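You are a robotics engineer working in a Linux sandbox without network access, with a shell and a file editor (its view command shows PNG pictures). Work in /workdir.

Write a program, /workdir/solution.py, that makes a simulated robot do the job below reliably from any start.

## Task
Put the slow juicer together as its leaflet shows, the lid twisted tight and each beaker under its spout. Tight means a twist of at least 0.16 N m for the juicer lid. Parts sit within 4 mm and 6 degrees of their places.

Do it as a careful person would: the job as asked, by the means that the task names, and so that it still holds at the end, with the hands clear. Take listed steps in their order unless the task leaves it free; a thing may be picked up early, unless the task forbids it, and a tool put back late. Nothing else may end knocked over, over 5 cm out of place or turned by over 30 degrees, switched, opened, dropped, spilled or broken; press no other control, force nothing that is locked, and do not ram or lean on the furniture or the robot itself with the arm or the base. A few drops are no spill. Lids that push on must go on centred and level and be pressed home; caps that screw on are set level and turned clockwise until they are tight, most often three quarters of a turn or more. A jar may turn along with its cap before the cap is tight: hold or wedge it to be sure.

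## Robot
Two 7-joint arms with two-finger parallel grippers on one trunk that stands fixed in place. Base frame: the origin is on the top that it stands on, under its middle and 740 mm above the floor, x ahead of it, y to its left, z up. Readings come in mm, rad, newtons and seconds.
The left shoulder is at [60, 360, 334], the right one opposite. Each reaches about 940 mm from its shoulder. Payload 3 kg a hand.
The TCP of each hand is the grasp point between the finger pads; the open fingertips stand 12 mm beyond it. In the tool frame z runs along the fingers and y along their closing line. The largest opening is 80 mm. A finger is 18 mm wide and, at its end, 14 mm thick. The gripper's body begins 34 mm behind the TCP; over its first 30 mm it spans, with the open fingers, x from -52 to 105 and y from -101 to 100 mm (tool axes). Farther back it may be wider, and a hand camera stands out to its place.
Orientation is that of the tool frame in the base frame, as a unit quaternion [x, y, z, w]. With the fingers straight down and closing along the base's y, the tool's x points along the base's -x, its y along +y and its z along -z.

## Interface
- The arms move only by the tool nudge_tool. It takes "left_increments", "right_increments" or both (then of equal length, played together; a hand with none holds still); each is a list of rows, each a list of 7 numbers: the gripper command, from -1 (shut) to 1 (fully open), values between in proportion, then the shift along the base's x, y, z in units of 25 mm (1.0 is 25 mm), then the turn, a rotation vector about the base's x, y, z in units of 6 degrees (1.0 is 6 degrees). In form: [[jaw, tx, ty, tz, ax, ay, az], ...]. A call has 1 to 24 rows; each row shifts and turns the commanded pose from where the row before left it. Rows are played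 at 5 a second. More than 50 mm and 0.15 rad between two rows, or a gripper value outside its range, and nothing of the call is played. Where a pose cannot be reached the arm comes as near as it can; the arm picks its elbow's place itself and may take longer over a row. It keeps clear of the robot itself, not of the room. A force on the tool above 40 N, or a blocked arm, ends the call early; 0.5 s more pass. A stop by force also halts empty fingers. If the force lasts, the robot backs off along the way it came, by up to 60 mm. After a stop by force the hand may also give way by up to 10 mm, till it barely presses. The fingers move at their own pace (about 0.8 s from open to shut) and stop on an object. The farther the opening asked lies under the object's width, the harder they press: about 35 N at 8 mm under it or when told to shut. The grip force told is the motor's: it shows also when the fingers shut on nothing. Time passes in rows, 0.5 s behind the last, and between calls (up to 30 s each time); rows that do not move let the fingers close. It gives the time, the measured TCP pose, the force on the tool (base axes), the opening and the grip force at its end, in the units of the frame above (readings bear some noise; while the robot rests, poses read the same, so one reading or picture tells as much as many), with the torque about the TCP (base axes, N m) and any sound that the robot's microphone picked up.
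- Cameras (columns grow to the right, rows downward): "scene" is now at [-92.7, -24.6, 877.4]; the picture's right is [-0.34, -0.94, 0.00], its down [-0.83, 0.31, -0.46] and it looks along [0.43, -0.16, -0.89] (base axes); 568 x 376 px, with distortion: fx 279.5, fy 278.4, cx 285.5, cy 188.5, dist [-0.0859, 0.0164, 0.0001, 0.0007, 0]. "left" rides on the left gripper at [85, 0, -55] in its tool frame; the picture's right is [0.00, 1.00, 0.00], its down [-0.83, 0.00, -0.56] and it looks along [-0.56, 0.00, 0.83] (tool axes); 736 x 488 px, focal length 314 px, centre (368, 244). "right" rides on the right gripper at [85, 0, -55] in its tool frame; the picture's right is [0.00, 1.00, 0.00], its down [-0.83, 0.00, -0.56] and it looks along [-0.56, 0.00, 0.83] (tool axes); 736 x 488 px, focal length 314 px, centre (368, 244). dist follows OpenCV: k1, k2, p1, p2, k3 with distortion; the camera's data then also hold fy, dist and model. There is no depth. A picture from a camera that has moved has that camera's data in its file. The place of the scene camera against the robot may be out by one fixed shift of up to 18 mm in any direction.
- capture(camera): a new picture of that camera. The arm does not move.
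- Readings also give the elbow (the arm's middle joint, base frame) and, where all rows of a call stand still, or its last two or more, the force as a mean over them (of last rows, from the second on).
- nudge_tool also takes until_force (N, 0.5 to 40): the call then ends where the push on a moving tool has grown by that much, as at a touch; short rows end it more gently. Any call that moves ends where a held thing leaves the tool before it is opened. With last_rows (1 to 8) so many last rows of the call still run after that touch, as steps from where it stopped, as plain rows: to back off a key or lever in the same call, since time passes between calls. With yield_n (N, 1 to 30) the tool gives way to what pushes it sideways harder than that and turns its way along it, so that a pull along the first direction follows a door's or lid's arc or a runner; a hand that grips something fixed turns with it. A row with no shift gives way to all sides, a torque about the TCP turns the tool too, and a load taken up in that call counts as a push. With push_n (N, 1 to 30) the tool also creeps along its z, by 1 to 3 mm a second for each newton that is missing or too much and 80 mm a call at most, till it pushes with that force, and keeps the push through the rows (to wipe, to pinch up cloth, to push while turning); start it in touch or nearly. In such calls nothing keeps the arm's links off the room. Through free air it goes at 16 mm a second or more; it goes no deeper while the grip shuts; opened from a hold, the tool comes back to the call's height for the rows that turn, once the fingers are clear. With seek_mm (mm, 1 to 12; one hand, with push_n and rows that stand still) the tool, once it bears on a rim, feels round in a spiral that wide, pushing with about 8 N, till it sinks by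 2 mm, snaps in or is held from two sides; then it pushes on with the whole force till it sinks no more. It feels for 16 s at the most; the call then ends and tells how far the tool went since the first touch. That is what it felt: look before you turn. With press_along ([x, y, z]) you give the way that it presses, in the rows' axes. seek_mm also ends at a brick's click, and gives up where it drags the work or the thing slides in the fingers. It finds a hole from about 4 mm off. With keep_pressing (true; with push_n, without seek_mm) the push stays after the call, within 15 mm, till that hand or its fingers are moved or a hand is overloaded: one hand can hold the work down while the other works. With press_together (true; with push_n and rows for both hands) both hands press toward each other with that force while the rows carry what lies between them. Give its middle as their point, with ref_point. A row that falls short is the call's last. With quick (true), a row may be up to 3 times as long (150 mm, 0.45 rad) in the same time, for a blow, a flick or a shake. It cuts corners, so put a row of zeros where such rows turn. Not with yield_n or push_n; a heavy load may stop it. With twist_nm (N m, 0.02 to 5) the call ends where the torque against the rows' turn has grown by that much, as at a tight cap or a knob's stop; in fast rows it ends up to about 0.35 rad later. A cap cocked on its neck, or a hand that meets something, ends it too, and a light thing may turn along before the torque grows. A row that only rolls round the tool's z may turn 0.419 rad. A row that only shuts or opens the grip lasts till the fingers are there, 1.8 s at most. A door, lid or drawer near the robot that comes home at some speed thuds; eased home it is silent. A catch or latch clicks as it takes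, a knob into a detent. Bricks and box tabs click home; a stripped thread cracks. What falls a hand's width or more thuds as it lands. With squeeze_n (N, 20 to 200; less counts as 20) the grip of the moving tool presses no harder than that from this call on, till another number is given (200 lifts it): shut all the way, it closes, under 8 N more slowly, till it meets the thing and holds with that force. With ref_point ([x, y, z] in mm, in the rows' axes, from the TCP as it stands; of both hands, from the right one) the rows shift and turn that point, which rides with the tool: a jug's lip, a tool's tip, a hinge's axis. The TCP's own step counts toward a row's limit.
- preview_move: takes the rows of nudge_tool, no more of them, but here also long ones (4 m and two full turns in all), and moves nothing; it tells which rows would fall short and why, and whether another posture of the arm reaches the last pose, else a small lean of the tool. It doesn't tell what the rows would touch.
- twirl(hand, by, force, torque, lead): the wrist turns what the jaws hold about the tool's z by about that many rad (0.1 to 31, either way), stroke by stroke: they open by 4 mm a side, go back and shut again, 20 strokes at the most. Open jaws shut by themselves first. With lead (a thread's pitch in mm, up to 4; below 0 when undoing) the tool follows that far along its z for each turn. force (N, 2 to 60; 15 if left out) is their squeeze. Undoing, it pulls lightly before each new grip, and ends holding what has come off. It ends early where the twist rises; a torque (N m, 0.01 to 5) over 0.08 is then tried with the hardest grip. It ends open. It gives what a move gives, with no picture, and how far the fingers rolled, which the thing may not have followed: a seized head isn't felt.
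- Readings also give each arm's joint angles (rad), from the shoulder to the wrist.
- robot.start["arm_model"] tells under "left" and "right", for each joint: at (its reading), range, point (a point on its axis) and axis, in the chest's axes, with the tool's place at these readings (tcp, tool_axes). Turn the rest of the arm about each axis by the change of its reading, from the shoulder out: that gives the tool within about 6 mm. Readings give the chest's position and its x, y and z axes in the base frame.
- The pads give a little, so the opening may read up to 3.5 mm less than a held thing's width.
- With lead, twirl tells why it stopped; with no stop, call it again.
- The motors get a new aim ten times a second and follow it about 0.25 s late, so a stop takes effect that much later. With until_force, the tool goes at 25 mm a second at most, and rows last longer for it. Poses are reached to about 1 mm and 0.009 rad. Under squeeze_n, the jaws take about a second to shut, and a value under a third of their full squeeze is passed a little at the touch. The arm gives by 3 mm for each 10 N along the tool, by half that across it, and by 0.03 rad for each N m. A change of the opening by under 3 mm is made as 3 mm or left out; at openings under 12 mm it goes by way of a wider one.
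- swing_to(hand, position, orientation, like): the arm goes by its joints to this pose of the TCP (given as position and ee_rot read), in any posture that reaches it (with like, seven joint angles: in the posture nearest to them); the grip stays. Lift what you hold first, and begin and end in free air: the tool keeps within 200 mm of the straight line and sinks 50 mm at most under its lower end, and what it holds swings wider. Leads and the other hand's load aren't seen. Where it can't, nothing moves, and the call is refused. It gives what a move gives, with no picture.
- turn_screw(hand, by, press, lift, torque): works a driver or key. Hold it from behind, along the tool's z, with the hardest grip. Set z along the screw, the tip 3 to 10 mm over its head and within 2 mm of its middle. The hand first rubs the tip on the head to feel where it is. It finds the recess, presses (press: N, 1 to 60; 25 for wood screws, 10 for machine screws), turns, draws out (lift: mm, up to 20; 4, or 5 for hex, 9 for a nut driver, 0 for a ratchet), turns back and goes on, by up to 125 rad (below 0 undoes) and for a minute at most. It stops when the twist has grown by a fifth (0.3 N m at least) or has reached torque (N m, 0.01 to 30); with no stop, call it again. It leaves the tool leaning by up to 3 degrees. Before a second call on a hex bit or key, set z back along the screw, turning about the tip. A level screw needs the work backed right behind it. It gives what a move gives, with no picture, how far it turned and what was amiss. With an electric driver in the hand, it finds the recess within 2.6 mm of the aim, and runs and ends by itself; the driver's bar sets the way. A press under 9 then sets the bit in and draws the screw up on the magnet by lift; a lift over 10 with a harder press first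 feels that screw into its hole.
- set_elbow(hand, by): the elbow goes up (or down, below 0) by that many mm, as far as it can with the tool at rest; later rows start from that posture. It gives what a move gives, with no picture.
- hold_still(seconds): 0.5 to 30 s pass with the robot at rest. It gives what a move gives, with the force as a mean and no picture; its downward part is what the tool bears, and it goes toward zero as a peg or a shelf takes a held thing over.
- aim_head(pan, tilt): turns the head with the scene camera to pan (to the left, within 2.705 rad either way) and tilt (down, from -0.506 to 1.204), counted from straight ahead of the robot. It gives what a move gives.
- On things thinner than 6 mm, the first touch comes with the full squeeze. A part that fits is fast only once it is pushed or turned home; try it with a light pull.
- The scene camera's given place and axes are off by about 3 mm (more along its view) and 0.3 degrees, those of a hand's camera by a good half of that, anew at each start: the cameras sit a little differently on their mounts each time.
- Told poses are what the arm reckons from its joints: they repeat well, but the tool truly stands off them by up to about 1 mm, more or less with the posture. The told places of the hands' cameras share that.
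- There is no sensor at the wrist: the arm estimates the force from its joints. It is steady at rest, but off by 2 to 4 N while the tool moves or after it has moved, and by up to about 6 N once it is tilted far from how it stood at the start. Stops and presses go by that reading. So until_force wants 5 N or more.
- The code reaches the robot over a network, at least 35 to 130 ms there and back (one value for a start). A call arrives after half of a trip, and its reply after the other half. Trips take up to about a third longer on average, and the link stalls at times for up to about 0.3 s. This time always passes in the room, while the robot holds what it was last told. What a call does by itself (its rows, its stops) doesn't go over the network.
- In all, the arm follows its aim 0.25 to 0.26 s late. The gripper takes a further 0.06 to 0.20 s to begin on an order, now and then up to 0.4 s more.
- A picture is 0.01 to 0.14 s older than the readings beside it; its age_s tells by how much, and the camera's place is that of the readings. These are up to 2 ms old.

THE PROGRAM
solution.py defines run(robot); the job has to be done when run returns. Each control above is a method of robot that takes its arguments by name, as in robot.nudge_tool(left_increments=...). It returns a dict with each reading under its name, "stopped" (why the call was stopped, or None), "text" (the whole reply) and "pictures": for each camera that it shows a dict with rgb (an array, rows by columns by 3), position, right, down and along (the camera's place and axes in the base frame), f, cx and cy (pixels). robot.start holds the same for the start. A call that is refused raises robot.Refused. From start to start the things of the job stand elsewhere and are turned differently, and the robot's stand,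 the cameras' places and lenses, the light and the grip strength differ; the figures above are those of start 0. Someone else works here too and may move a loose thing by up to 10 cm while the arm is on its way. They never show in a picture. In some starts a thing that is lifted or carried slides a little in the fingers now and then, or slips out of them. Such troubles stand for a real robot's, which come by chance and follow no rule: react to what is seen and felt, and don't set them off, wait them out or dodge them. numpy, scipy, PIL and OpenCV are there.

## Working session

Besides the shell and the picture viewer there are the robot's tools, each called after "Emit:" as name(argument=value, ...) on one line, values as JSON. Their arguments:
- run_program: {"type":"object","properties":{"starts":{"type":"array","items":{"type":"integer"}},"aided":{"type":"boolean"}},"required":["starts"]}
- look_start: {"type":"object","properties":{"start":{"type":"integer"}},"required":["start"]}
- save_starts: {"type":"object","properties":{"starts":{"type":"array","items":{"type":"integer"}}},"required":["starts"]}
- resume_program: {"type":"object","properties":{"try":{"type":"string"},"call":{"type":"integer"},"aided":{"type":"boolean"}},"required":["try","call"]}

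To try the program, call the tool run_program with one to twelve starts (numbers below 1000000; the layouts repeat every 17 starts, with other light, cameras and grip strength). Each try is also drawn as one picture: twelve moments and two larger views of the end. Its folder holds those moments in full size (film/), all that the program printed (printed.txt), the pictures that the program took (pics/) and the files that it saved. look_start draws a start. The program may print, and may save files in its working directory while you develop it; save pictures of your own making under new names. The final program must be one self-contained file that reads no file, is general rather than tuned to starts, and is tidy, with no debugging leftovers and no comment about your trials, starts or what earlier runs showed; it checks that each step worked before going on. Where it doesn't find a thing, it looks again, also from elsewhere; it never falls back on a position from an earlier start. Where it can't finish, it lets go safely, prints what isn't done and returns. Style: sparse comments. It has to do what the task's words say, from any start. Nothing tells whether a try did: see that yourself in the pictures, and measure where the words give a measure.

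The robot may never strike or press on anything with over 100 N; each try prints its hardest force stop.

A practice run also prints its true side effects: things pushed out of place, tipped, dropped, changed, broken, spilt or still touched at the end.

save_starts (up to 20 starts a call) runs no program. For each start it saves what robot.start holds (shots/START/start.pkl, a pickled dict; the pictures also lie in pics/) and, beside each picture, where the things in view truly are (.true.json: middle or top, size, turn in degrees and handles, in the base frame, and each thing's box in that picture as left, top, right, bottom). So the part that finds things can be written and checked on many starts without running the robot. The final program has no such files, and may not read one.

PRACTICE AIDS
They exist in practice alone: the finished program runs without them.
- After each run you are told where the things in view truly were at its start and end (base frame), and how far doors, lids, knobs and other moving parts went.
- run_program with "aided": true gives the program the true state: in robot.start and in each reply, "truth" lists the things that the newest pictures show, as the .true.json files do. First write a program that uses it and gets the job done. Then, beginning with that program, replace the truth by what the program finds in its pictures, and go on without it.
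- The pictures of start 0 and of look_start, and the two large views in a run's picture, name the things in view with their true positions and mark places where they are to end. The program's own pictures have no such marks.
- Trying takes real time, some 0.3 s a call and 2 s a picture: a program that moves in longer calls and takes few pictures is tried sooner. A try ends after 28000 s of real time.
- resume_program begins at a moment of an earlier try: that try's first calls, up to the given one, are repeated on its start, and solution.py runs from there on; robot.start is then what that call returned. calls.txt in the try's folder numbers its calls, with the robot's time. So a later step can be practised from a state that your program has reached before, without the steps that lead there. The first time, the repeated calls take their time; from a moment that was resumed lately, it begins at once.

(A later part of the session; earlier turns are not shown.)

```bash
cd /workdir && ls && wc -l src/*.py && cat b.sh mk.sh && cat src/a_head.py src/dbg.py src/b_parts.py
```

```text
b.sh
dev
mk.sh
pics
runs
shots
solution.py
src
start0
tab.py
   103 src/a_head.py
   204 src/b_parts.py
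   208 src/c_kin.py
   195 src/d_rig.py
    42 src/dbg.py
   216 src/e_plan.py
   313 src/f_see.py
    95 src/g_find.py
   275 src/h_scene.py
   425 src/i_job.py
    37 src/x_drop.py
    93 src/x_lib.py
    98 src/x_mech.py
    20 src/x_probe.py
    23 src/x_survey.py
    12 src/x_t.py
    44 src/x_topple.py
  2403 total
#!/bin/bash
cd /workdir; ./mk.sh a_head dbg b_parts c_kin d_rig e_plan f_see g_find h_scene i_job "$@" && python -m pyflakes solution.py 2>/dev/null; OMP_NUM_THREADS=1 python -c "
exec(open('/workdir/solution.py').read()); P=juicer_parts(); print([(p.name,p.host) for p in P.values() if p.host!='base'] and 'built')"
#!/bin/bash
cd /workdir; cat $(for n in "$@"; do echo src/$n.py; done) > solution.py; python -c "import ast;ast.parse(open('/workdir/solution.py').read())"
"""Assembles the slow juicer in the order of its leaflet. Lengths are in mm, angles in rad."""
from contextlib import suppress
from dataclasses import dataclass, field, replace
from itertools import islice

import cv2
import numpy as np
from scipy import ndimage, optimize
from scipy.spatial.transform import Rotation

DEG = np.pi / 180
UP = np.array([0.0, 0.0, 1.0])
HANDS = ("left", "right")


class Trouble(Exception):
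    """A step did not work out."""


class Lost(Trouble):
    """A part has to be looked for anew."""


class Failure(Exception):
    """The job cannot go on."""


def other_hand(hand):
    return HANDS[1 - HANDS.index(hand)]


def rot(axis, angle):
    angle = np.asarray(angle, float)
    i, j = (axis + 1) % 3, (axis + 2) % 3
    m = np.zeros(angle.shape + (3, 3))
    m[..., axis, axis] = 1
    m[..., i, i] = m[..., j, j] = np.cos(angle)
    m[..., j, i] = np.sin(angle)
    m[..., i, j] = -np.sin(angle)
    return m


def turn_of(vector):
    return Rotation.from_rotvec(vector).as_matrix()


def vector_of(turn):
    return Rotation.from_matrix(turn).as_rotvec()


def wrap(angle, period=2 * np.pi):
    return (angle + period / 2) % period - period / 2


def norm(v):
    return np.linalg.norm(v, axis=-1)


def at_height(xy, z):
    return np.array([xy[0], xy[1], z], float)


def tool_frame(yaw, tilt=0.0):
    """Fingers down, the camera looking toward yaw; a positive tilt raises the camera."""
    return rot(2, yaw) @ np.diag([-1.0, 1.0, -1.0]) @ rot(1, tilt)


@dataclass
class Pose:
    position: np.ndarray
    axes: np.ndarray = field(default_factory=lambda: np.eye(3))

    @property
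    def yaw(self):
        return np.arctan2(self.axes[1, 0] - self.axes[0, 1], self.axes[0, 0] + self.axes[1, 1])

    @property
    def lean(self):
        return np.arccos(min(self.axes[2, 2], 1.0))

    @property
    def inverse(self):
        return Pose(-self.position @ self.axes, self.axes.T)

    def __matmul__(self, other):
        return Pose(self.point(other.position), self.axes @ other.axes)

    def point(self, local):
        return self.position + np.asarray(local, float) @ self.axes.T

    def local(self, point):
        return (point - self.position) @ self.axes

    def raised(self, by):
        return Pose(self.position + by * UP, self.axes)


def upright(position, yaw=0.0):
    return Pose(np.array(position, float), rot(2, yaw))


def apart(a, b):
    return norm(a.position - b.position)


import pickle
np.set_printoptions(precision=1, suppress=True, linewidth=200)
NAMES={'juice beaker':'juice','pulp beaker':'pulp','foam strainer':'strainer','juicing bowl':'bowl','shaft seal':'seal','wiper cage':'cage','sieve cone':'sieve','auger':'auger','juicer lid':'lid','hopper':'hopper','pusher':'pusher','juicer base':'base','juicer leaflet':'leaflet'}
TRUE = {}
PICS = []


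def debug(*a):
    with open("debug.txt", "a") as f:
        print(*[round(float(v), 2) if isinstance(v, float) else v for v in a], file=f)


def note_picture(reply, rig, hand):
    PICS.append(1)
    for t in reply.get('truth') or []:
        if t['name'] in NAMES:
            P = upright([*t['centre'][:2], t['centre'][2] - t['size'][2] / 2], t['yaw'] * DEG); P.tilt = t['tilt']
            if 'bowl' in t['name']: P.position = P.point([0, -7.7, 0])
            TRUE[NAMES[t['name']]] = P
    with open('looks.pkl', 'ab') as f:
        pickle.dump({'hand': hand, 'state': {k: v for k, v in rig.state.items() if k.startswith(HANDS)}, 'time': rig.state['time'], 'truth': reply.get('truth')}, f)


def note(tag, part, pose, *more):
    T = TRUE.get(part.name); e = []
    if T and pose:
        e = ['err', pose.position - T.position] + (['yaw', wrap(pose.yaw - T.yaw, part.period) / DEG] if part.period else []) + (['tilt', T.tilt] if T.tilt else [])
    elif pose: e = [pose.position]
    debug(' ', len(PICS), tag, part.name, *e, *(['lean', pose.lean / DEG] if pose and pose.lean > .005 else []), *more)


def truly(part):
    if part.name in TRUE and 'base' in TRUE:
        P = TRUE['base'].inverse @ TRUE[part.name]
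        return 'truly', P.position - part.seat, round(float(P.yaw / DEG), 1)


def debug_stop(control, arguments, reply):
    if reply.get("stopped") and "as much as was as" not in reply["stopped"]:
        debug("STOP", control, {k: v for k, v in arguments.items() if "incr" not in k}, [v[0] for k, v in arguments.items() if "incr" in k], reply["stopped"][:200], reply["time"])


# ---------------------------------------------------------------- the parts
# A part's frame lies at its foot, on its axis. In the base's frame the juice beaker is at +x, the fork at +y.

@dataclass(eq=False)
class Body:
    """A solid of revolution, given by the corners (radius, height) of its section."""
    section: tuple
    opaque: bool = True
    origin: tuple = (0, 0, 0)
    axes: np.ndarray = field(default_factory=lambda: np.eye(3))

    @property
    def centred(self):
        return norm(self.origin[:2]) < 5 and self.axes[2, 2] > 0.9


@dataclass
class Grip:
    kind: str                   # "across" the part or its wall, "inside" it, "soft" across it, or on a solid "knob"
    height: float               # of the TCP
    width: float                # the opening that holds it
    spare: float                # change of the opening for going round it
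    tilts: tuple = (0,)         # leans of the hand, in degrees
    radius: float = 0.0         # of the wall, for a grip on the wall
    release: float = 10.0       # change of the opening for letting go
    slack: float = 4.0          # how far the opening may differ from the width

    def fits(self, opening):
        return abs(opening - self.width) < min(self.slack, self.width * 0.6)

    def opening(self, releasing=False):
        spare = min(self.release, self.spare) if releasing else self.spare
        return float(np.clip(self.width + (-spare if self.kind == "inside" else spare), 0, 80))


@dataclass(eq=False)
class Part:
    name: str
    bodies: tuple
    posts: tuple                # upright cylinders (x, y, radius, top) that cover it
    patch: tuple                # a ring (colour, radius, height) that shows from above
    seat: tuple = (0, 0, 0)     # its place in the base's frame
    grips: tuple = ()           # the first is for seating it; the others only fetch it from a tight spot
    lines: tuple = ()           # straight edges
    host: str = "base"          # the part that centres it
    marks: tuple = ()           # (colour, point, point): strips that tell its turn
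    period: float = 0.0         # turn after which it looks the same; 0 for a round part
    fallen: tuple = ()          # (lean in degrees, height of its foot's middle, grips); without grips it can't rest so
    lying: Pose = None          # while it lies: how its own frame sits in the level one that the pose gives
    pose: Pose = None           # where it stands, if that is known

    @property
    def radius(self):
        return max(np.hypot(x, y) + r for x, y, r, _ in self.posts)

    @property
    def height(self):
        return max(top for *_, top in self.posts)

    @property
    def on_side(self):
        return bool(self.lying and self.period)

    def assume(self, shape):
        vars(self).update(vars(shape), pose=self.pose)

    def standing_posts(self):
        return [(*self.pose.point((x, y, 0))[:2], r, self.pose.position[2] + top) for x, y, r, top in self.posts]


def hoop(inner, outer, low, high):
    return Body(((inner, low), (outer, low), (outer, high), (inner, high), (inner, low)))


def mirrored(line):
    return tuple(np.array(line, float) * (x, y, 1) for x in (1, -1) for y in (1, -1))


def juicer_parts():
    """The base, then the parts in the order of the leaflet."""
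    some, wide = (0, 15, -15), (0, 15, -15, 30, -30, 45, -45)
    from_top, from_foot = (-45, -52, -38, 62, -70, -88, 88), (-88, 88, -110, 110, 130)
    beaker = ((88, 27.2, (Grip("across", 63, 58.5, 21, from_top), Grip("across", 35, 56, 23, from_foot))),
              (180, 78, (Grip("across", 65, 56, 23, (-38, -45)),)))
    return {part.name: part for part in (
        Part("base",
             (Body(((65.8, 7), (66, 69.5), (59.6, 99.8), (14.6, 99.5), (14.2, 114), (0, 114))),),
             ((0, 0, 67, 100), (0, 0, 16, 134), (0, 69, 13, 123), (95, 0, 52, 10), (-95, 0, 52, 10)),
             ("red", 40, 100),
             lines=mirrored(((25, 77.1, 7), (112, 56.6, 7))) + mirrored(((141.5, 0, 7), (141.5, 22, 7))),
             marks=tuple(("black", *line) for x in (1, -1)
                         for line in (((8 * x, 70, 104), (8 * x, 70, 119)), ((95 * x, 0, 7), (135 * x, 0, 7)))),
             period=2 * np.pi),
        Part("juice",
             (Body(((27.2, 1), (29.8, 76.3), (26.8, 76.3), (24.3, 4.4)), False),),
             ((0, 0, 30, 76),), ("glass", 14, 4), (102, 0, 7),
             (Grip("across", 62, 58.5, 21, wide), Grip("across", 72, 3, 20, wide, 28.2)), fallen=beaker),
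        Part("pulp",
             (Body(((0, 1), (27.1, 1.5), (29.7, 80.3), (26.7, 80.3), (24.6, 4), (0, 4))),),
             ((0, 0, 30, 80),), ("black", 18, 80.3), (-102, 0, 7),
             (Grip("across", 66, 58.5, 21, wide), Grip("across", 76, 3, 20, wide, 28.2)), fallen=beaker),
        Part("strainer",
             (Body(((20, 1), (23, 16), (29.7, 16.6), (29.7, 24), (22.1, 24), (22.5, 16))),),
             ((0, 0, 30, 24),), ("orange", 26, 24), (102, 0, 67),
             (Grip("across", 28, 58.8, 21, some), Grip("across", 26, 7.6, 14, wide, 26)), host="juice",
             fallen=((78, 37, ()), (180, 24, (Grip("across", 25, 42, 30, (-32, -28), release=30, slack=6),)))),
        Part("bowl",
             (Body(((16.4, 1), (57.6, 0.6), (57.6, 50), (54.7, 50.2), (55, 4), (16.5, 4)), False),
              Body(((10, 58), (10, 96)), True, (0, 0, 13), rot(1, -np.pi / 2)),
              Body(((7, 58), (7, 96)), True, (0, 0, 13), rot(1, np.pi / 2))),
             ((0, 0, 59, 50), (0, 67, 9, 30), (81, 0, 20, 26), (-81, 0, 20, 26)),
             ("grey", 35, 4), (0, 0, 100), (Grip("across", 41, 3.2, 24, some, 56.2), Grip("across", 44, 3.2, 24, wide, 56.2)),
             lines=tuple(line for x in (4, -4) for line in (((x, 58, 29.7), (x, 73, 29.7)), ((x, 73, 1), (x, 73, 29.7)))),
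             marks=(("black", (-72, 0, 13), (-96, 0, 13)), ("orange", (0, 64, 25), (0, 73, 25))), period=2 * np.pi),
        Part("seal",
             (hoop(16.8, 24.7, 0.4, 9),),
             ((0, 0, 25, 9),), ("orange", 21, 9), (0, 0, 104),
             (Grip("soft", 13.5, 49.4, 19, release=6), Grip("across", 14, 7, 10, wide, 20.7))),
        Part("cage",
             (hoop(48.4, 52.1, 46.6, 58), hoop(48.6, 52, 0.2, 8)),
             ((0, 0, 53, 58),), ("grey", 50.2, 58), (0, 0, 104),
             (Grip("inside", 58, 70.5, 22, some), Grip("across", 58, 3.7, 22, wide, 50.2)),
             lines=mirrored(((5, 50, 10), (5, 50, 45))) + mirrored(((50, 5, 10), (50, 5, 45))),
             marks=(("orange", (0, 50, 12), (0, 50, 42)), ("orange", (0, -50, 12), (0, -50, 42))), period=np.pi, host="bowl"),
        Part("sieve",
             (Body(((26.5, 0.5), (31.7, 0.5), (31.3, 10.5), (43, 60), (45.1, 60.5), (45.2, 69.8), (41, 70), (40.9, 60.2),
                    (27.5, 10.3), (26.5, 0.5))),),
             ((0, 0, 46, 70),), ("black", 43, 70), (0, 0, 104),
             (Grip("inside", 69, 53.5, 22, some), Grip("across", 71, 4.2, 22, wide, 43.1)), host="seal",
             fallen=((76.5, 30.7, (Grip("inside", 69, 53.5, 22, (-35, -28, -45, 45)), Grip("across", 14, 64, 16, (-95, 110, 125)))),
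                     (180, 70, (Grip("across", 70, 63.5, 16, (-38, -45)),)))),
        Part("auger",
             (Body(((0, 0), (19.7, 0), (20.9, 52.1), (11.8, 60.1), (11.9, 74.1), (0, 74))),),
             ((0, 0, 28, 60), (0, 0, 13, 74)), ("brown", 7, 74), (0, 0, 114),
             (Grip("knob", 73, 23.4, 28), Grip("knob", 73, 23.4, 28, wide)),
             fallen=((83, 21.5, (Grip("knob", 73, 23.4, 28, from_top), Grip("across", 35, 48, 30, from_foot, slack=11))),)),
        Part("lid",
             (Body(((0, 0), (61.4, 0.5), (61.7, 13.9), (56, 14), (58.7, 52.4), (19, 52.4), (19, 50.7))),
              Body(((21.9, 53), (21.9, 91.7), (18.9, 92.2), (18.9, 53)), False)),
             ((0, 0, 62, 53), (0, 0, 22, 92)), ("grey", 42, 52.4), (0, 0, 140),
             (Grip("across", 77, 42.6, 28), Grip("across", 77, 42.6, 28, wide)), host="bowl"),
        Part("hopper",
             (Body(((22.9, 0.4), (26, 0.4), (26, 16), (41.7, 36), (38.7, 36.4), (25.3, 19.1), (19, 18.5), (19.4, 16.5),
                    (22.9, 16), (22.9, 0.4))),),
             ((0, 0, 42, 36),), ("black", 39, 35), (0, 0, 216),
             (Grip("inside", 22, 8.8, 9, some), Grip("inside", 22, 8.8, 9, (30, -30))), host="lid",
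             fallen=((66, 23.6, (Grip("inside", 22, 8.8, 9, (-12, -20, -30, 30)), Grip("across", 14, 52, 24, (100, 115)))),
                     (82, 36.5, ()), (180, 36, (Grip("across", 38, 52, 24, (-34, -30)),)))),
        Part("pusher",
             (Body(((0, 0), (17.1, 1.6), (17.2, 46), (22.9, 46.3), (22.9, 49.4), (11.7, 51.9), (11.7, 69), (15.6, 70),
                    (15.6, 80.9), (0, 82))),),
             ((0, 0, 23, 52), (0, 0, 16, 82)), ("red", 8, 82), (0, 0, 190),
             (Grip("knob", 78, 29.2, 28, wide),), host="lid",
             fallen=((82.6, 16.8, (Grip("knob", 78, 29.2, 28, from_top), Grip("across", 32, 34.4, 30, from_foot))),)))}


def squashed(part, direction, share):
    """A soft part as it looks between the fingers."""
    axes = np.eye(3) - (1 - share) * np.outer(direction, direction)
    return replace(part, bodies=tuple(replace(body, axes=axes) for body in part.bodies))


def toppled(part, lean, height, grips):
    """A part upside down, or on its side with its top toward +x."""
    axes = rot(1, lean * DEG)
    if lean == 180:
        colour, radius, level = part.patch
        lying = Pose(part.height * UP, axes)
        return replace(part, bodies=tuple(replace(body, section=tuple((r, part.height - h) for r, h in body.section))
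                                          for body in part.bodies),
                       patch=(colour, radius, part.height - level), grips=grips, lying=lying)
    lying = Pose(at_height(-part.height / 2 * axes[:, 2], height), axes)
    middles = lying.point(np.outer((0.25, 0.5, 0.75), part.height * UP))
    return replace(part, bodies=tuple(replace(body, origin=lying.position, axes=axes) for body in part.bodies),
                   posts=tuple((x, 0, part.radius + 2, z + part.radius) for x, _, z in middles),
                   period=2 * np.pi, grips=grips, lying=lying)


def opaque(part):
    return replace(part, bodies=tuple(replace(body, opaque=True) for body in part.bodies))


def bulk(part):
    """A part as the full cylinders that cover it."""
    return replace(part, bodies=tuple(Body(((0, 0), (r, 0), (r, top), (0, top)), True, (x, y, 0))
                                      for x, y, r, top in part.posts))


def joined(base, fitted):
    """The base and what is fitted to it (poses in its frame) as one part."""
    bodies, patch = [], base.patch
    for part, pose in fitted.items():
        for body in part.bodies:
            origin = pose.point(body.origin)
            if body.axes[2, 2] > 0.9:
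                bodies.append(Body(tuple((r, h + origin[2]) for r, h in body.section), body.opaque, origin * (1, 1, 0)))
            else:
                bodies.append(Body(body.section, body.opaque, origin, pose.axes @ body.axes))
        colour, radius, height = part.patch
        if not any(part.seat[:2]) and radius > 30:
            patch = colour, radius, height + part.seat[2]
    return replace(base, bodies=tuple(bodies), patch=patch, posts=base.posts + ((0, 0, 1, patch[2]),))
```

```bash
cd /workdir && cat src/c_kin.py src/d_rig.py
```

```text
# ---------------------------------------------------------------- arm model
# The left arm is the mirror image of the right one.

MIRROR = {"left": np.array([1.0, -1.0, 1.0]), "right": np.ones(3)}
SHOULDER = np.array([60.0, -360.0, 334.0])
UPPER_ARM = np.array([82.5, 0.0, 316.0])
FOREARM = np.array([-82.5, 0.0, 384.0])
WRIST = np.array([-88.0, 0.0, 207.0])
JOINT_AXES = (2, 1, 2, 1, 2, 1, 2)
JOINT_LOW = np.array([-2.862, -1.727, -2.862, 0.105, -2.862, -0.575, -3.647])
JOINT_HIGH = np.array([2.862, 1.727, 2.862, 3.036, 2.862, 3.124, 2.076])
PARKED = np.array([0.0, -0.48, 0.0, 1.65, 0.0, 1.97, 0.0])

# Spheres (link, x, y, z, radius) round the links.
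LINKS = np.array([
    (0, 0, 0, -290, 78), (0, -70, 0, -290, 85), (0, 0, 0, -225, 68), (0, 0, 0, -165, 62),
    (1, 0, -10, -110, 62), (1, 0, -50, -50, 58), (1, 0, -75, 0, 58), (1, 0, -25, 0, 58),
    (2, 0, 25, 0, 58), (2, 0, 75, 0, 58), (2, 0, 50, 55, 58), (2, 0, 10, 115, 60), (2, 0, 0, 170, 60),
    (3, 0, 0, 220, 60), (3, 25, 25, 270, 56), (3, 82, 60, 316, 54), (3, 82, 20, 316, 54),
    (4, 0, -20, 0, 54), (4, 0, -60, 0, 54), (4, -55, -30, 50, 54), (4, -82, 0, 100, 58),
    (5, 0, 0, -225, 56), (5, 0, 45, -175, 44), (5, 0, 80, -125, 34), (5, 0, 88, -70, 38),
    (5, 0, 80, 0, 50), (5, 0, 30, 0, 50),
    (6, 0, 0, 0, 50), (6, -88, 0, -40, 47), (6, -88, 0, 10, 47),
    (7, 0, 0, -135, 47), (7, 0, 55, -125, 32), (7, 0, -55, -125, 32)], float)
PALM = np.array([(x, y, -51, 17) for x in (-11, 11) for y in np.linspace(-84, 84, 8)]
                + [(0, y, -80, 30) for y in np.linspace(-72, 72, 5)]
                + [(-38, 0, -62, 19), (90, 0, -62, 23), (55, 0, -88, 16)], float)
MAST = np.array([(0, 0, 50, 62), (10, 0, 120, 55)]
                + [(-20 - 100 * t, 0, 170 + 640 * t, 32) for t in np.linspace(0, 1, 14)]
                + [(-110, 0, 880, 90)], float)
ARM_FEET = ((60.0, 360.0, 106.0, 143.0), (60.0, -360.0, 106.0, 143.0))
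ROBOT_FEET = ((60.0, 360.0, 90.0, 143.0), (60.0, -360.0, 90.0, 143.0), (0.0, 0.0, 62.0, 100.0))
CAMERA = Pose(np.array([85.0, 0.0, -55.0]), np.array([(0, 1, 0), (-0.829, 0, -0.559), (-0.559, 0, 0.829)]).T)
# Convex pieces of a finger, as corners (distance from its pad, tool z).
FINGER = (((-2, 14), (15, 14), (17, -6), (-2, -8)), ((2, -6), (17, -6), (29, -24), (28, -40), (12, -40), (12, -20)))


def frames(hand, q):
    """Origins and axes of the eight link frames for postures q (n by 7); the last is the tool's."""
    axes, origin = np.tile(np.eye(3), (len(q), 1, 1)), np.tile(SHOULDER, (len(q), 1))
    all_axes, origins = [axes], [origin]
    for i, axis in enumerate(JOINT_AXES):
        if i in (3, 4, 6):
            origin = origin + axes @ {3: UPPER_ARM, 4: FOREARM, 6: WRIST}[i]
        axes = axes @ rot(axis, q[:, i])
        all_axes.append(axes)
        origins.append(origin)
    m = MIRROR[hand]
    return np.stack(origins, 1) * m, np.stack(all_axes, 1) * np.outer(m, m)


def tool_pose(hand, q):
    origins, axes = frames(hand, np.atleast_2d(q))
    return Pose(origins[0, 7], axes[0, 7])


def postures(hand, tool, samples=48):
    """Postures that reach a tool pose, sampled along the last joint."""
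    m = MIRROR[hand]
    q7 = np.linspace(JOINT_LOW[6], JOINT_HIGH[6], samples)
    r6 = tool.axes * np.outer(m, m) @ rot(2, -q7)
    reach = tool.position * m - r6 @ WRIST - SHOULDER
    l1, l2 = norm(UPPER_ARM), norm(FOREARM)
    found = []
    with np.errstate(invalid="ignore"):
        q4 = (np.arccos((norm(reach) ** 2 - l1 ** 2 - l2 ** 2) / (2 * l1 * l2))
              + np.arcsin(UPPER_ARM[0] / l1) - np.arcsin(FOREARM[0] / l2))
        v = rot(1, -q4) @ UPPER_ARM + FOREARM
        w = np.einsum("nij,ni->nj", r6, reach)
        for flip in (1, -1):
            q6 = flip * np.arccos(v[:, 2] / np.hypot(w[:, 0], w[:, 2])) - np.arctan2(w[:, 0], w[:, 2])
            q6 = wrap(q6 - 1.5) + 1.5
            u = np.einsum("nij,nj->ni", rot(1, q6), w)
            q5 = wrap(np.arctan2(v[:, 1], v[:, 0]) - np.arctan2(u[:, 1], u[:, 0]))
            r3 = r6 @ rot(1, -q6) @ rot(2, -q5) @ rot(1, -q4)
            for s in (1, -1):
                found.append(np.stack([np.arctan2(s * r3[:, 1, 2], s * r3[:, 0, 2]), s * np.arccos(r3[:, 2, 2]),
                                       np.arctan2(s * r3[:, 2, 1], -s * r3[:, 2, 0]), q4, q5, q6, q7], 1))
        q = np.vstack(found)
        return q[joint_room(q) > 0]


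def joint_room(q):
    return np.minimum(q - JOINT_LOW, JOINT_HIGH - q).min(-1)


def follow(hand, q, shift, steps):
    """Postures (steps by n by 7) along a straight tool move made with the least joint motion."""
    start, aim_axes = (f[:, 7] for f in frames(hand, q))
    signs = np.where(np.array(JOINT_AXES) == 2, MIRROR[hand][1], 1.0)
    path = []
    for t in np.linspace(0, 1, steps + 1)[1:]:
        aim = start + t * shift
        for _ in range(3):
            origins, axes = frames(hand, q)
            spin = np.stack([axes[:, i + 1, :, a] for i, a in enumerate(JOINT_AXES)], 1) * signs[:, None]
            jacobian = np.concatenate([np.cross(spin, origins[:, 7:] - origins[:, 1:]) / 1000, spin], 2)
            twist = np.cross(axes[:, 7], aim_axes, axis=1).sum(2) / 2
            error = np.concatenate([(aim - origins[:, 7]) / 1000, twist], 1)
            square = jacobian.transpose(0, 2, 1) @ jacobian + 1e-4 * np.eye(6)
            q = q + (jacobian @ np.linalg.solve(square, error[..., None]))[..., 0]
        lost = norm(frames(hand, q)[0][:, 7] - aim) > 2
        path.append(np.where(lost[:, None], JOINT_HIGH + 1, q))


def awkwardness(hand, q):
    """Low for an upright elbow and joints far from their ends."""
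    elbow = frames(hand, q)[0][:, 4]
    stretch = np.clip(0.9 - q[:, 3], 0, None)
    ends = (0.03 / np.clip(np.minimum(q - JOINT_LOW, JOINT_HIGH - q), 0.03, None)).sum(1)
    highest = SHOULDER[2] + norm(UPPER_ARM) * np.cos(np.hypot(q[:, 1], 0.25))
    return (0.25 * np.abs(q[:, [0, 2, 4]]).sum(1) + 0.15 * np.abs(q[:, 0] - q[:, 2]) + ends + 4 * stretch
            + np.clip(highest - elbow[:, 2], 0, None) / 100)


def link_spheres(hand, q):
    origins, axes = frames(hand, q)
    link = LINKS[:, 0].astype(int)
    return origins[:, link] + np.einsum("nkij,kj->nki", axes[:, link], LINKS[:, 1:4] * MIRROR[hand]), LINKS[:, 4]


def posture_gap(hand, a, b):
    """How far apart the arm stands in two postures, from the elbow on."""
    spheres = link_spheres(hand, np.array([a, b]))[0][:, LINKS[:, 0] >= 3]
    return norm(spheres[0] - spheres[1]).max()


def finger_spheres(opening):
    shape = [(-4, 7, 6, 6), (4, 7, 6, 6), (0, 7, -3, 9), (0, 17, -22, 11)]
    return np.array([(x, s * (opening / 2 + y), z, r) for x, y, z, r in shape for s in (1, -1)], float)


def sphere_gap(a, ra, b, rb):
    square = (a ** 2).sum(-1)[..., :, None] + (b ** 2).sum(-1)[..., None, :] - 2 * a @ np.swapaxes(b, -1, -2)
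    return (np.sqrt(np.maximum(square, 0)) - ra[:, None] - rb).min((-1, -2))


def placed_spheres(pose, spheres):
    return np.column_stack([pose.point(spheres[:, :3]), spheres[:, 3]])


def arm_spheres(hand, q):
    hand_spheres = placed_spheres(tool_pose(hand, q), np.vstack([PALM, finger_spheres(80)]))
    centres, radii = link_spheres(hand, q[None])
    return np.vstack([np.column_stack([centres[0], radii]), hand_spheres])


@dataclass
class Room:
    """The walls, the table's left edge and the leaflets (right end, left end, foot)."""
    front: float = 735.0
    side: float = -535.0
    edge: float = 685.0
    leaflets: tuple = ((-2000.0, 2000.0, 515.0),)

    def gap(self, centres, radii):
        x, y, z = np.moveaxis(centres, -1, 0)
        gap = np.minimum(self.front - x, y - self.side) - 6
        for right, left, foot in self.leaflets:
            face = 0.81 * (foot - x) + 0.586 * z
            gap = np.minimum(gap, np.maximum.reduce([face, right - y, y - left, z - 268]) - 4)
        return (gap - radii).min(-1)

    def has_place(self, points):
        """Where on the table a part's middle can be."""
        spots, none = points[..., None, :] * (1, 1, 0), np.zeros(1)
        return (self.gap(spots, none) > 0) & (post_gap(spots + UP, none, ROBOT_FEET) > 0)


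def post_gap(centres, radii, posts):
    """Free distance of spheres from upright cylinders (x, y, radius, top)."""
    gap = np.full(centres.shape[:-1], 1000.0)
    for x, y, radius, top in posts:
        out, over = np.hypot(centres[..., 0] - x, centres[..., 1] - y) - radius, centres[..., 2] - top
        gap = np.minimum(gap, np.hypot(out.clip(0), over.clip(0)) + np.maximum(out, over).clip(None, 0))
    return (gap - radii).min(-1)


def clearance(room, hand, q, other_q, tips, posts, touched=()):
    """Free distance of each posture from the room, the posts and the robot.

    tips: spheres in the tool frame round the fingers and their load; only they may come near the touched posts.
    """
    links, link_radii = link_spheres(hand, q)
    origins, axes = frames(hand, q)
    tool = np.vstack([PALM, tips])
    centres = np.concatenate([links, origins[:, 7:] + tool[:, :3] @ axes[:, 7].transpose(0, 2, 1)], 1)
    link = np.concatenate([LINKS[:, 0], np.full(len(PALM), 8), np.full(len(tips), 9)])
    radii = np.concatenate([link_radii, tool[:, 3]])
    wider = radii + 8 * (link < 8)
    fixed = np.vstack([arm_spheres(other_hand(hand), other_q), MAST])

    def between(a, b):
        return sphere_gap(centres[:, a], radii[a], centres[:, b], radii[b]) - 4

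    moving = link >= 2
    body = moving & (link < 9)
    return np.minimum.reduce([
        room.gap(centres[:, moving], wider[moving]),
        post_gap(centres[:, moving], wider[moving], posts),
        post_gap(centres[:, body], wider[body], touched) + 2,
        post_gap(centres[:, body], radii[body], ARM_FEET),
        (centres[:, body, 2] - wider[body]).min(1),
        sphere_gap(centres[:, moving], radii[moving], fixed[:, :3], fixed[:, 3]) - 13,
        between(link >= 5, link <= 2), between(link >= 8, link == 3)])


# ---------------------------------------------------------------- moving

NOTHING = np.zeros((0, 4))
LAST_STRETCH = 45.0
# Swings stay above every loose part, wherever it may have been moved to.
BLANKET = (300.0, 0.0, 3000.0, 100.0)


class Rig:
    """The robot's controls, with planning round what is known of the room."""

    def __init__(self, robot, parts):
        self.robot, self.parts = robot, parts
        self.state = robot.start
        self.room = Room()
        self.jaw = {hand: 80.0 for hand in HANDS}
        self.load = {hand: NOTHING for hand in HANDS}
        self.aim = {hand: self.pose(hand) for hand in HANDS}
        self.failed = []
        self.random = np.random.default_rng(0)

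    def read(self, hand, name):
        return np.array(self.state[f"{hand}_{name}"], float)

    def pose(self, hand):
        return Pose(self.read(hand, "position"), Rotation.from_quat(self.read(hand, "ee_rot")).as_matrix())

    def joints(self, hand):
        return self.read(hand, "joint angles")

    def call(self, control, **arguments):
        reply = getattr(self.robot, control)(**arguments)
        if "left_position" in reply:
            self.state = reply
            debug_stop(control, arguments, reply)
        return reply

    def rows(self, hand, start, goal, step, turn_step=0.14):
        shift, turn = goal.position - start.position, vector_of(goal.axes @ start.axes.T)
        count = int(max(1, np.ceil(norm(shift) / step), np.ceil(norm(turn) / turn_step)))
        return [[float(v) for v in (self.jaw[hand] / 40 - 1, *(shift / count / 25), *(turn / count / (6 * DEG)))]] * count

    def in_reach(self, hand, *goals):
        """Whether the robot can move the tool straight from one pose to the next."""
        rows = [row for a, b in zip((self.aim[hand], *goals), goals) for row in self.rows(hand, a, b, 25)]
        return f"{hand} hand would fall short" not in self.robot.preview_move(**{f"{hand}_increments": rows[:24]})

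    def glide(self, hand, goal, step=40.0, turn_step=0.14, **options):
        """Moves the tool in a straight line. Returns why it stopped early, or None."""
        rows = self.rows(hand, self.aim[hand], goal, step, turn_step)
        for done in range(0, len(rows), 24):
            stopped = self.call("nudge_tool", **{f"{hand}_increments": rows[done:done + 24]}, **options)["stopped"]
            if stopped:
                break
        now = self.pose(hand)
        astray = norm(now.position - goal.position) > 6 or norm(vector_of(now.axes @ goal.axes.T)) > 0.05
        self.aim[hand] = now if stopped or astray or "push_n" in options else goal
        return stopped

    def lift(self, hand, by, **options):
        return self.glide(hand, self.aim[hand].raised(by), **options)

    def set_jaws(self, hand, opening, squeeze=200):
        self.jaw[hand] = float(np.clip(opening, 0, 80))
        self.glide(hand, self.aim[hand], squeeze_n=squeeze)
        return float(self.read(hand, "opening"))

    def posts(self, parts):
        return [post for part in parts if part.pose for post in part.standing_posts()]

    def free(self, hand, q):
        """Free distance of postures on a swing."""
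        tips = np.vstack([finger_spheres(self.read(hand, "opening")), self.load[hand]])
        posts = [BLANKET] + [post for post in self.posts(self.parts) if post[3] > BLANKET[3]]
        gap = clearance(self.room, hand, q, self.joints(other_hand(hand)), tips, posts)
        return np.where(joint_room(q) > 0.015, gap, -100.0)

    def passable(self, hand, a, b):
        """Whether a plain swing of the joints from a to b is clear and stays near the straight line."""
        t = np.linspace(0, 1, int(np.abs(b - a).max() / 0.05) + 3)[:, None]
        q = a + t * (b - a)
        origins, axes = frames(hand, q)
        tcp = origins[:, 7]
        if norm(tcp - tcp[0] - t * (tcp[-1] - tcp[0])).max() > 170 or tcp[:, 2].min() < min(tcp[[0, -1], 2]) - 35:
            return False
        if axes[:, 7, 2, 2].max() > max(-0.4, axes[[0, -1], 7, 2, 2].max() + 0.15):
            return False
        gap = self.free(hand, q)
        ramp = 30 * np.abs(b - a).max()
        needed = np.minimum(20, np.minimum(gap[0] - 2 + ramp * t[:, 0], gap[-1] - 2 + ramp * (1 - t[:, 0])))
        return bool((gap >= needed).all())

    def route(self, hand, start, goal):
        """Postures to swing through, found with two growing trees."""
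        if self.passable(hand, start, goal):
            return [goal]
        trees = [[[start]], [[goal]]]
        ceiling = max(tool_pose(hand, q).position[2] for q in (start, goal)) + (30 if len(self.load[hand]) else 1000)
        for attempt in range(900):
            start_or_goal = (start, goal)[attempt % 2]
            between = start + self.random.random() * (goal - start) if attempt % 3 else start_or_goal
            q = between + self.random.random() * 0.7 * (PARKED - between) + self.random.normal(0, 0.1 + attempt / 800, 7)
            if self.free(hand, q[None])[0] < 21 or tool_pose(hand, q).position[2] > ceiling + attempt / 2:
                continue
            joined = []
            for tree in trees:
                near = sorted(tree, key=lambda path: norm(path[-1] - q) + 0.5 * len(path))[:3]
                path = next((path for path in near if self.passable(hand, path[-1], q)), None)
                if path:
                    tree.append(path + [q])
                    joined.append(path)
            if len(joined) == 2:
                return joined[0][1:] + [q] + joined[1][::-1]
        return None

    def swing(self, hand, start, goal, longest=1.4):
        """Swings along one leg of a route, in pieces so short that the robot seeks no way of its own."""
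        tool, middle = tool_pose(hand, goal), (start + goal) / 2
        length = max(np.abs(goal - start).max(), norm(vector_of(tool.axes @ tool_pose(hand, start).axes.T)))
        loaded = len(self.load[hand]) > 0
        if length > min(longest, 0.35 if loaded else 0.5 if min(start[5], goal[5]) < 0.35 else np.inf):
            return self.swing(hand, start, middle, longest) and self.swing(hand, middle, goal, longest)
        # A load goes at a slow pace wherever the elbow has room to stray; the swing then only restores the posture.
        if loaded and self.room.gap(*link_spheres(hand, np.array([start, goal]))).min() > 60:
            stopped = self.glide(hand, tool, step=18, turn_step=0.08)
            if stopped:
                raise Trouble(f"the {hand} arm {stopped}")
        try:
            reply = self.call("swing_to", hand=hand, position=tool.position.tolist(), like=goal.tolist(),
                              orientation=Rotation.from_matrix(tool.axes).as_quat().tolist())
        except self.robot.Refused:
            debug("refused", hand, start, goal, tool.position)
            return length > 0.2 and self.swing(hand, start, goal, length * 0.7)
        self.aim[hand] = self.pose(hand) if reply["stopped"] else tool
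        if reply["stopped"]:
            debug("swing stopped", hand, start.tolist(), goal.tolist(), self.joints(hand).tolist())
            raise Trouble(f"a swing of the {hand} arm {reply['stopped']}")
        if posture_gap(hand, self.joints(hand), goal) > 25:
            debug("posture differs", hand, goal, self.joints(hand))
        return posture_gap(hand, self.joints(hand), goal) < 50

    def travel(self, hand, goal):
        """Goes to a posture. Returns whether the arm got there."""
        for _ in range(3):
            route = self.route(hand, self.joints(hand), goal)
            if route is None:
                debug("no route", hand, self.joints(hand), goal)
                return False
            if all(self.swing(hand, self.joints(hand), q) for q in route):
                return True
        return False

    def comfortable(self, hand, tool):
        """The free postures for a tool pose, the most comfortable first."""
        q = postures(hand, tool)
        q = q[joint_room(q) > 0.05]
        if len(q):
            q = q[self.free(hand, q) > 15]
        return q[np.argsort(awkwardness(hand, q) + 0.1 * norm(q - self.joints(hand)))] if len(q) else q

    def reach(self, hand, tool):
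        return any(self.travel(hand, q) for q in self.comfortable(hand, tool)[:2])

    def enter(self, way):
        """Goes to the top of a way down. Returns whether the way can be taken from there."""
        if self.travel(way.hand, way.top) and self.in_reach(way.hand, way.bend, way.tool.raised(-3)):
            return True
        debug("way barred", way.hand, way.tool.position)
        self.failed.append((way.hand, way.tool))
        return False

    def distrust(self, hand, tool):
        """How often a way to about this tool pose has failed."""
        return sum(apart(tried, tool) < 25 and norm(vector_of(tried.axes @ tool.axes.T)) < 0.45
                   for which, tried in self.failed if which == hand)

    def rise_clear(self, hand):
        """Raises a hand straight up, till it and its load are over what stands round them."""
        tool = self.pose(hand)
        lowest = min([tool.position[2] - 15, *(tool.point(self.load[hand][:, :3])[:, 2] - self.load[hand][:, 3])])
        tops = [top for x, y, radius, top in self.posts(self.parts) if norm(tool.position[:2] - (x, y)) < radius + 110]
        rise = max(tops + [BLANKET[3]]) + 25 - lowest
        if rise > 10:
            self.lift(hand, rise, step=15)

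    def park(self, hand):
        """Takes an arm to its rest; where no swing leads there, from higher up and with the tool more upright."""
        for _ in range(3):
            if posture_gap(hand, self.joints(hand), PARKED) < 50 or self.travel(hand, PARKED):
                return
            tool = self.pose(hand).raised(50)
            self.glide(hand, Pose(tool.position, turn_of(0.3 * np.cross(UP, tool.axes[:, 2])) @ tool.axes), until_force=10)
        raise Trouble(f"the {hand} arm found no way to its rest")
```

```bash
cd /workdir && cat src/e_plan.py
```

```text
# ---------------------------------------------------------------- choosing how to take and set down a part

CARRY_HEIGHT = 140.0
YAWS = np.arange(24) * 15 * DEG
# How far the hand must be able to roll clockwise over the seat, and how far it had better.
ROLLS = {"auger": (80 * DEG, 80 * DEG), "lid": (70 * DEG, 230 * DEG)}


@dataclass
class Way:
    """A way down to a tool pose from a posture at its top. stretch and offset lead to its one bend and to its top."""
    hand: str
    tool: Pose
    stretch: np.ndarray
    offset: np.ndarray
    top: np.ndarray
    cost: float

    @property
    def bend(self):
        return Pose(self.tool.position + self.stretch, self.tool.axes)


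@dataclass
class Grasp:
    grip: Grip
    tool: Pose                  # in the part's frame


@dataclass
class Plan:
    """How to take a part, where on the table to put it if not in its seat, and in which other shape."""
    grasp: Grasp
    take: Way
    spot: Pose = None
    shape: Part = None


def grasps(part, grip, tilt):
    """A leaning hand keeps its lower fingertip corner as high as an upright one has its tips, and near the middle."""
    for yaw in np.pi * (tilt > 0) + np.array([0, 16, -16, 32, -32]) * DEG if part.on_side else YAWS:
        axes = tool_frame(yaw, tilt)
        corner = axes @ (-9 * np.sign(tilt), 0, 12)
        middle = axes @ (-3 * np.sign(tilt), 0, 7)
        for side in (1, -1) if grip.radius else (0,):
            tool = Pose(at_height(side * grip.radius * axes[:, 1] - middle, grip.height - 12 - corner[2]), axes)
            if not part.on_side:
                yield Grasp(grip, tool)
            elif (placed_spheres(part.lying @ tool, finger_spheres(grip.opening()))[:, 2:] @ (1, -1)).min() > 3:
                yield Grasp(grip, part.lying @ tool)


def part_spheres(part):
    """Spheres round a part, in its frame."""
    radius = min(part.radius, 22.0)
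    angles = np.arange(12) * np.pi / 6
    heights = np.linspace(radius * 0.7, max(part.height - radius * 0.7, radius * 0.7), 2)
    ring = part.radius - radius
    return np.array([(ring * np.cos(a), ring * np.sin(a), z, radius + 2) for a in angles for z in heights])


def roll_room(rig, hand, q, posts):
    """How far the last joint can roll the tool clockwise from each posture."""
    angles = np.arange(0, 250, 20) * DEG
    rolled = (q[:, None] + angles[:, None] * np.eye(7)[6] * MIRROR[hand][1]).reshape(-1, 7)
    clear = (joint_room(rolled) > 0.08) & (clearance(rig.room, hand, rolled, PARKED, NOTHING, posts) > 5)
    return angles[np.cumprod(clear.reshape(len(q), -1), 1).sum(1).clip(1) - 1]


def way_down(rig, hand, tool, rise, tips, touched, roll=None, slanted=False, heading=UP):
    """The best way down to a tool pose, or None. The tips may come near the touched parts."""
    q = postures(hand, tool, 40)
    q = q[joint_room(q) > 0.06]
    if not len(q):
        return None
    near = [part for part in rig.parts if part.pose and norm((part.pose.position - tool.position)[:2]) < 450]
    posts = rig.posts(part for part in near if part not in touched), rig.posts(touched)
    cost = awkwardness(hand, q) + 3 * rig.distrust(hand, tool)
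    best = np.argsort(cost)[:40]
    gap = clearance(rig.room, hand, q[best], PARKED, tips[0], *posts)
    q, cost = q[best][gap > 2], (cost[best] + np.clip(20 - gap, 0, None) / 10)[gap > 2]
    if roll and len(q):
        room = roll_room(rig, hand, q, posts[0])
        q, cost = q[room >= roll[0]], (cost + np.clip(roll[1] - room, 0, None))[room >= roll[0]]
    if not len(q):
        return None
    best = np.argsort(cost)[:12]
    stretch = LAST_STRETCH * heading
    lower = follow(hand, q[best], stretch, 2)
    # Close to a shoulder there may be no way straight up.
    outward = min(((tool.position - SHOULDER * m) * (1, 1, 0) for m in MIRROR.values()), key=norm)
    slants = [(0, 0)] + ([(100, 0), (130, 0.9), (130, -0.9)] if slanted and norm(outward) < 340 else [])
    for length, turn in slants:
        offset = at_height(stretch + length * rot(2, turn) @ outward / norm(outward), rise)
        path = np.concatenate([lower, follow(hand, lower[-1], offset - stretch, 4)])
        gaps = clearance(rig.room, hand, path.reshape(-1, 7), PARKED, tips[int(length > 0)], *posts).reshape(6, -1)
        slack, jump = joint_room(path).min(0), np.abs(np.diff(path, axis=0)).max((0, 2))
        total = (cost[best] + np.clip(25 - gaps.min(0), 0, None) / 10 + np.clip(0.2 - slack, 0, None) * 10
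                 + np.clip(jump - 0.15, 0, None) * 6 + length / 200)
        total[(gaps.min(0) < 2) | (gaps[-1] < 6) | (slack < 0.04) | (jump > 0.5)] = np.inf
        if np.isfinite(total.min()):
            return Way(hand, tool, stretch, offset, path[-1, total.argmin()], total.min())
    return None


def best_first(pairs):
    return sorted((pair for pair in pairs if pair[1]), key=lambda pair: pair[1].cost)


def ways_to_take(rig, part, pose, hand, grip, tilt):
    """(grasp, way) for each clear way to take a part that stands at the pose."""
    under = [other for other in rig.parts if other.pose and pose.position[2] > 4 and apart(other.pose, pose) < 260
             and post_gap(pose.position[None], np.zeros(1), other.standing_posts()) < 60]
    rise = max([CARRY_HEIGHT] + [post[3] + 35 for post in rig.posts(other for other in under if other is not part)])
    rise, fingers, ways = max(rise - pose.position[2], 70), finger_spheres(grip.opening()), []
    for grasp in grasps(part, grip, tilt):
        loaded = np.vstack([fingers, placed_spheres(grasp.tool.inverse, part_spheres(part))])
        tool = pose @ grasp.tool
        heading = -tool.axes[:, 2] if part.on_side else UP
        ways.append((grasp, way_down(rig, hand, tool, rise, (fingers, loaded), [part] + under, slanted=True, heading=heading)))
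    return best_first(ways)


def ways_to_seat(rig, part, hand, grasp, seat, stack):
    """(part's pose, way) for each clear way to bring a held part to its seat."""
    touched = [other for other in stack if not any(part.seat[:2]) or other.seat[:2] == part.seat[:2]]
    rise = max(other.pose.position[2] + other.height for other in stack) + 35 - seat.position[2]
    poses = [seat @ upright((0, 0, 0), yaw) for yaw in (np.arange(0, 6.2, part.period) if part.period else YAWS)]
    tips = [finger_spheres(grasp.grip.opening(releasing=True))]
    return best_first((pose, way_down(rig, hand, pose @ grasp.tool, rise, tips, touched, ROLLS.get(part.name)))
                      for pose in poses)


def ways_to_table(rig, hand, grasp, spot):
    poses = [spot @ upright((0, 0, 0), yaw) for yaw in YAWS]
    tips = [finger_spheres(grasp.grip.opening(releasing=True))]
    return best_first((pose, way_down(rig, hand, pose @ grasp.tool, CARRY_HEIGHT, tips, [])) for pose in poses)


def direct_plan(rig, part, pose, seat, stack):
    """The best plan that brings a part from a pose to its seat in one grip, and its cost."""
    best, least = None, np.inf
    for tilt in np.array(part.grips[0].tilts) * DEG:
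        for hand in HANDS:
            if least < 2.5 + 5 * abs(tilt):
                continue
            for grasp, take in ways_to_take(rig, part, pose, hand, part.grips[0], tilt)[:20 if part.period else 1]:
                for _, put in ways_to_seat(rig, part, hand, grasp, seat, stack)[:1]:
                    cost = take.cost + put.cost + 5 * abs(tilt)
                    if cost < least:
                        best, least = Plan(grasp, take), cost
    return best, least


def open_spots(rig, part):
    """Free places on the table, the roomy ones that both hands reach first."""
    spots = flat_grid((180, rig.room.side + 120), (rig.room.front - 120, rig.room.edge - 80), 30, 10).reshape(-1, 1, 3)
    radius = np.array([part.radius])
    posts = rig.posts(other for other in rig.parts if other is not part)
    room = np.minimum(post_gap(spots, radius, posts), rig.room.gap(spots, radius))
    spots, worth = spots[:, 0] * (1, 1, 0), np.minimum(room, 70) - norm(spots[:, 0, :2] - (380, 0)) / 8
    chosen = []
    for i in np.argsort(-worth):
        if room[i] > 22 and all(norm(spots[i] - other) > 90 for other in chosen):
            chosen.append(spots[i])
    return chosen


def plan_move(rig, part, seat, stack):
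    """A plan that seats the part, or else one that brings it to a better spot on the table."""
    best, least = direct_plan(rig, part, part.pose, seat, stack)
    if least < 8:
        return best
    takes = [(way.cost + 4 * abs(tilt) + 0.5 * i, grasp, way) for hand in HANDS for i, grip in enumerate(part.grips)
             for tilt in np.array(grip.tilts) * DEG
             for grasp, way in ways_to_take(rig, part, part.pose, hand, grip, tilt)[:1]]
    pose, part.pose = part.pose, None
    try:
        for spot in open_spots(rig, part)[:6] if takes else ():
            for cost, grasp, take in sorted(takes, key=lambda entry: entry[0])[:3]:
                for there, put in ways_to_table(rig, take.hand, grasp, Pose(spot))[:1]:
                    if cost + put.cost + 1 < least:
                        total = cost + put.cost + direct_plan(rig, part, there, seat, stack)[1]
                        best, least = min((best, least), (Plan(grasp, take, there), total), key=lambda pair: pair[1])
            if best and best.spot:
                break
    finally:
        part.pose = pose
    return best


def turned_into(shape, part, grasp):
    """A grasp on a lying part in the frame of another of its shapes, the hand leaning away from the part's top."""
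    if shape.lying is part.lying:
        return grasp
    tool = part.lying.inverse @ grasp.tool
    tool = upright((0, 0, 0), -np.arctan2(tool.axes[1, 2], tool.axes[0, 2])) @ tool
    return Grasp(grasp.grip, shape.lying @ tool if shape.lying else tool)


def plan_raising(rig, part, shapes):
    """A plan that turns a lying part as far toward upright as it goes, or else one that lays it on an open spot."""
    takes = best_first(pair for hand in HANDS for grip in part.grips for tilt in np.array(grip.tilts) * DEG
                       for pair in ways_to_take(rig, part, part.pose, hand, grip, tilt))
    spots = open_spots(rig, part)[:6]
    for shape in shapes:
        for grasp, take in takes:
            held = turned_into(shape, part, grasp)
            if held.tool.axes[2, 2] < -0.3 and placed_spheres(held.tool, PALM)[:, 2:].dot((1, -1)).min() > 2:
                for spot in spots:
                    if any(put.cost < 7 for _, put in ways_to_table(rig, take.hand, held, Pose(spot))):
                        return Plan(grasp, take, Pose(spot), shape)
        if shape.lying is part.lying:
            return None
```

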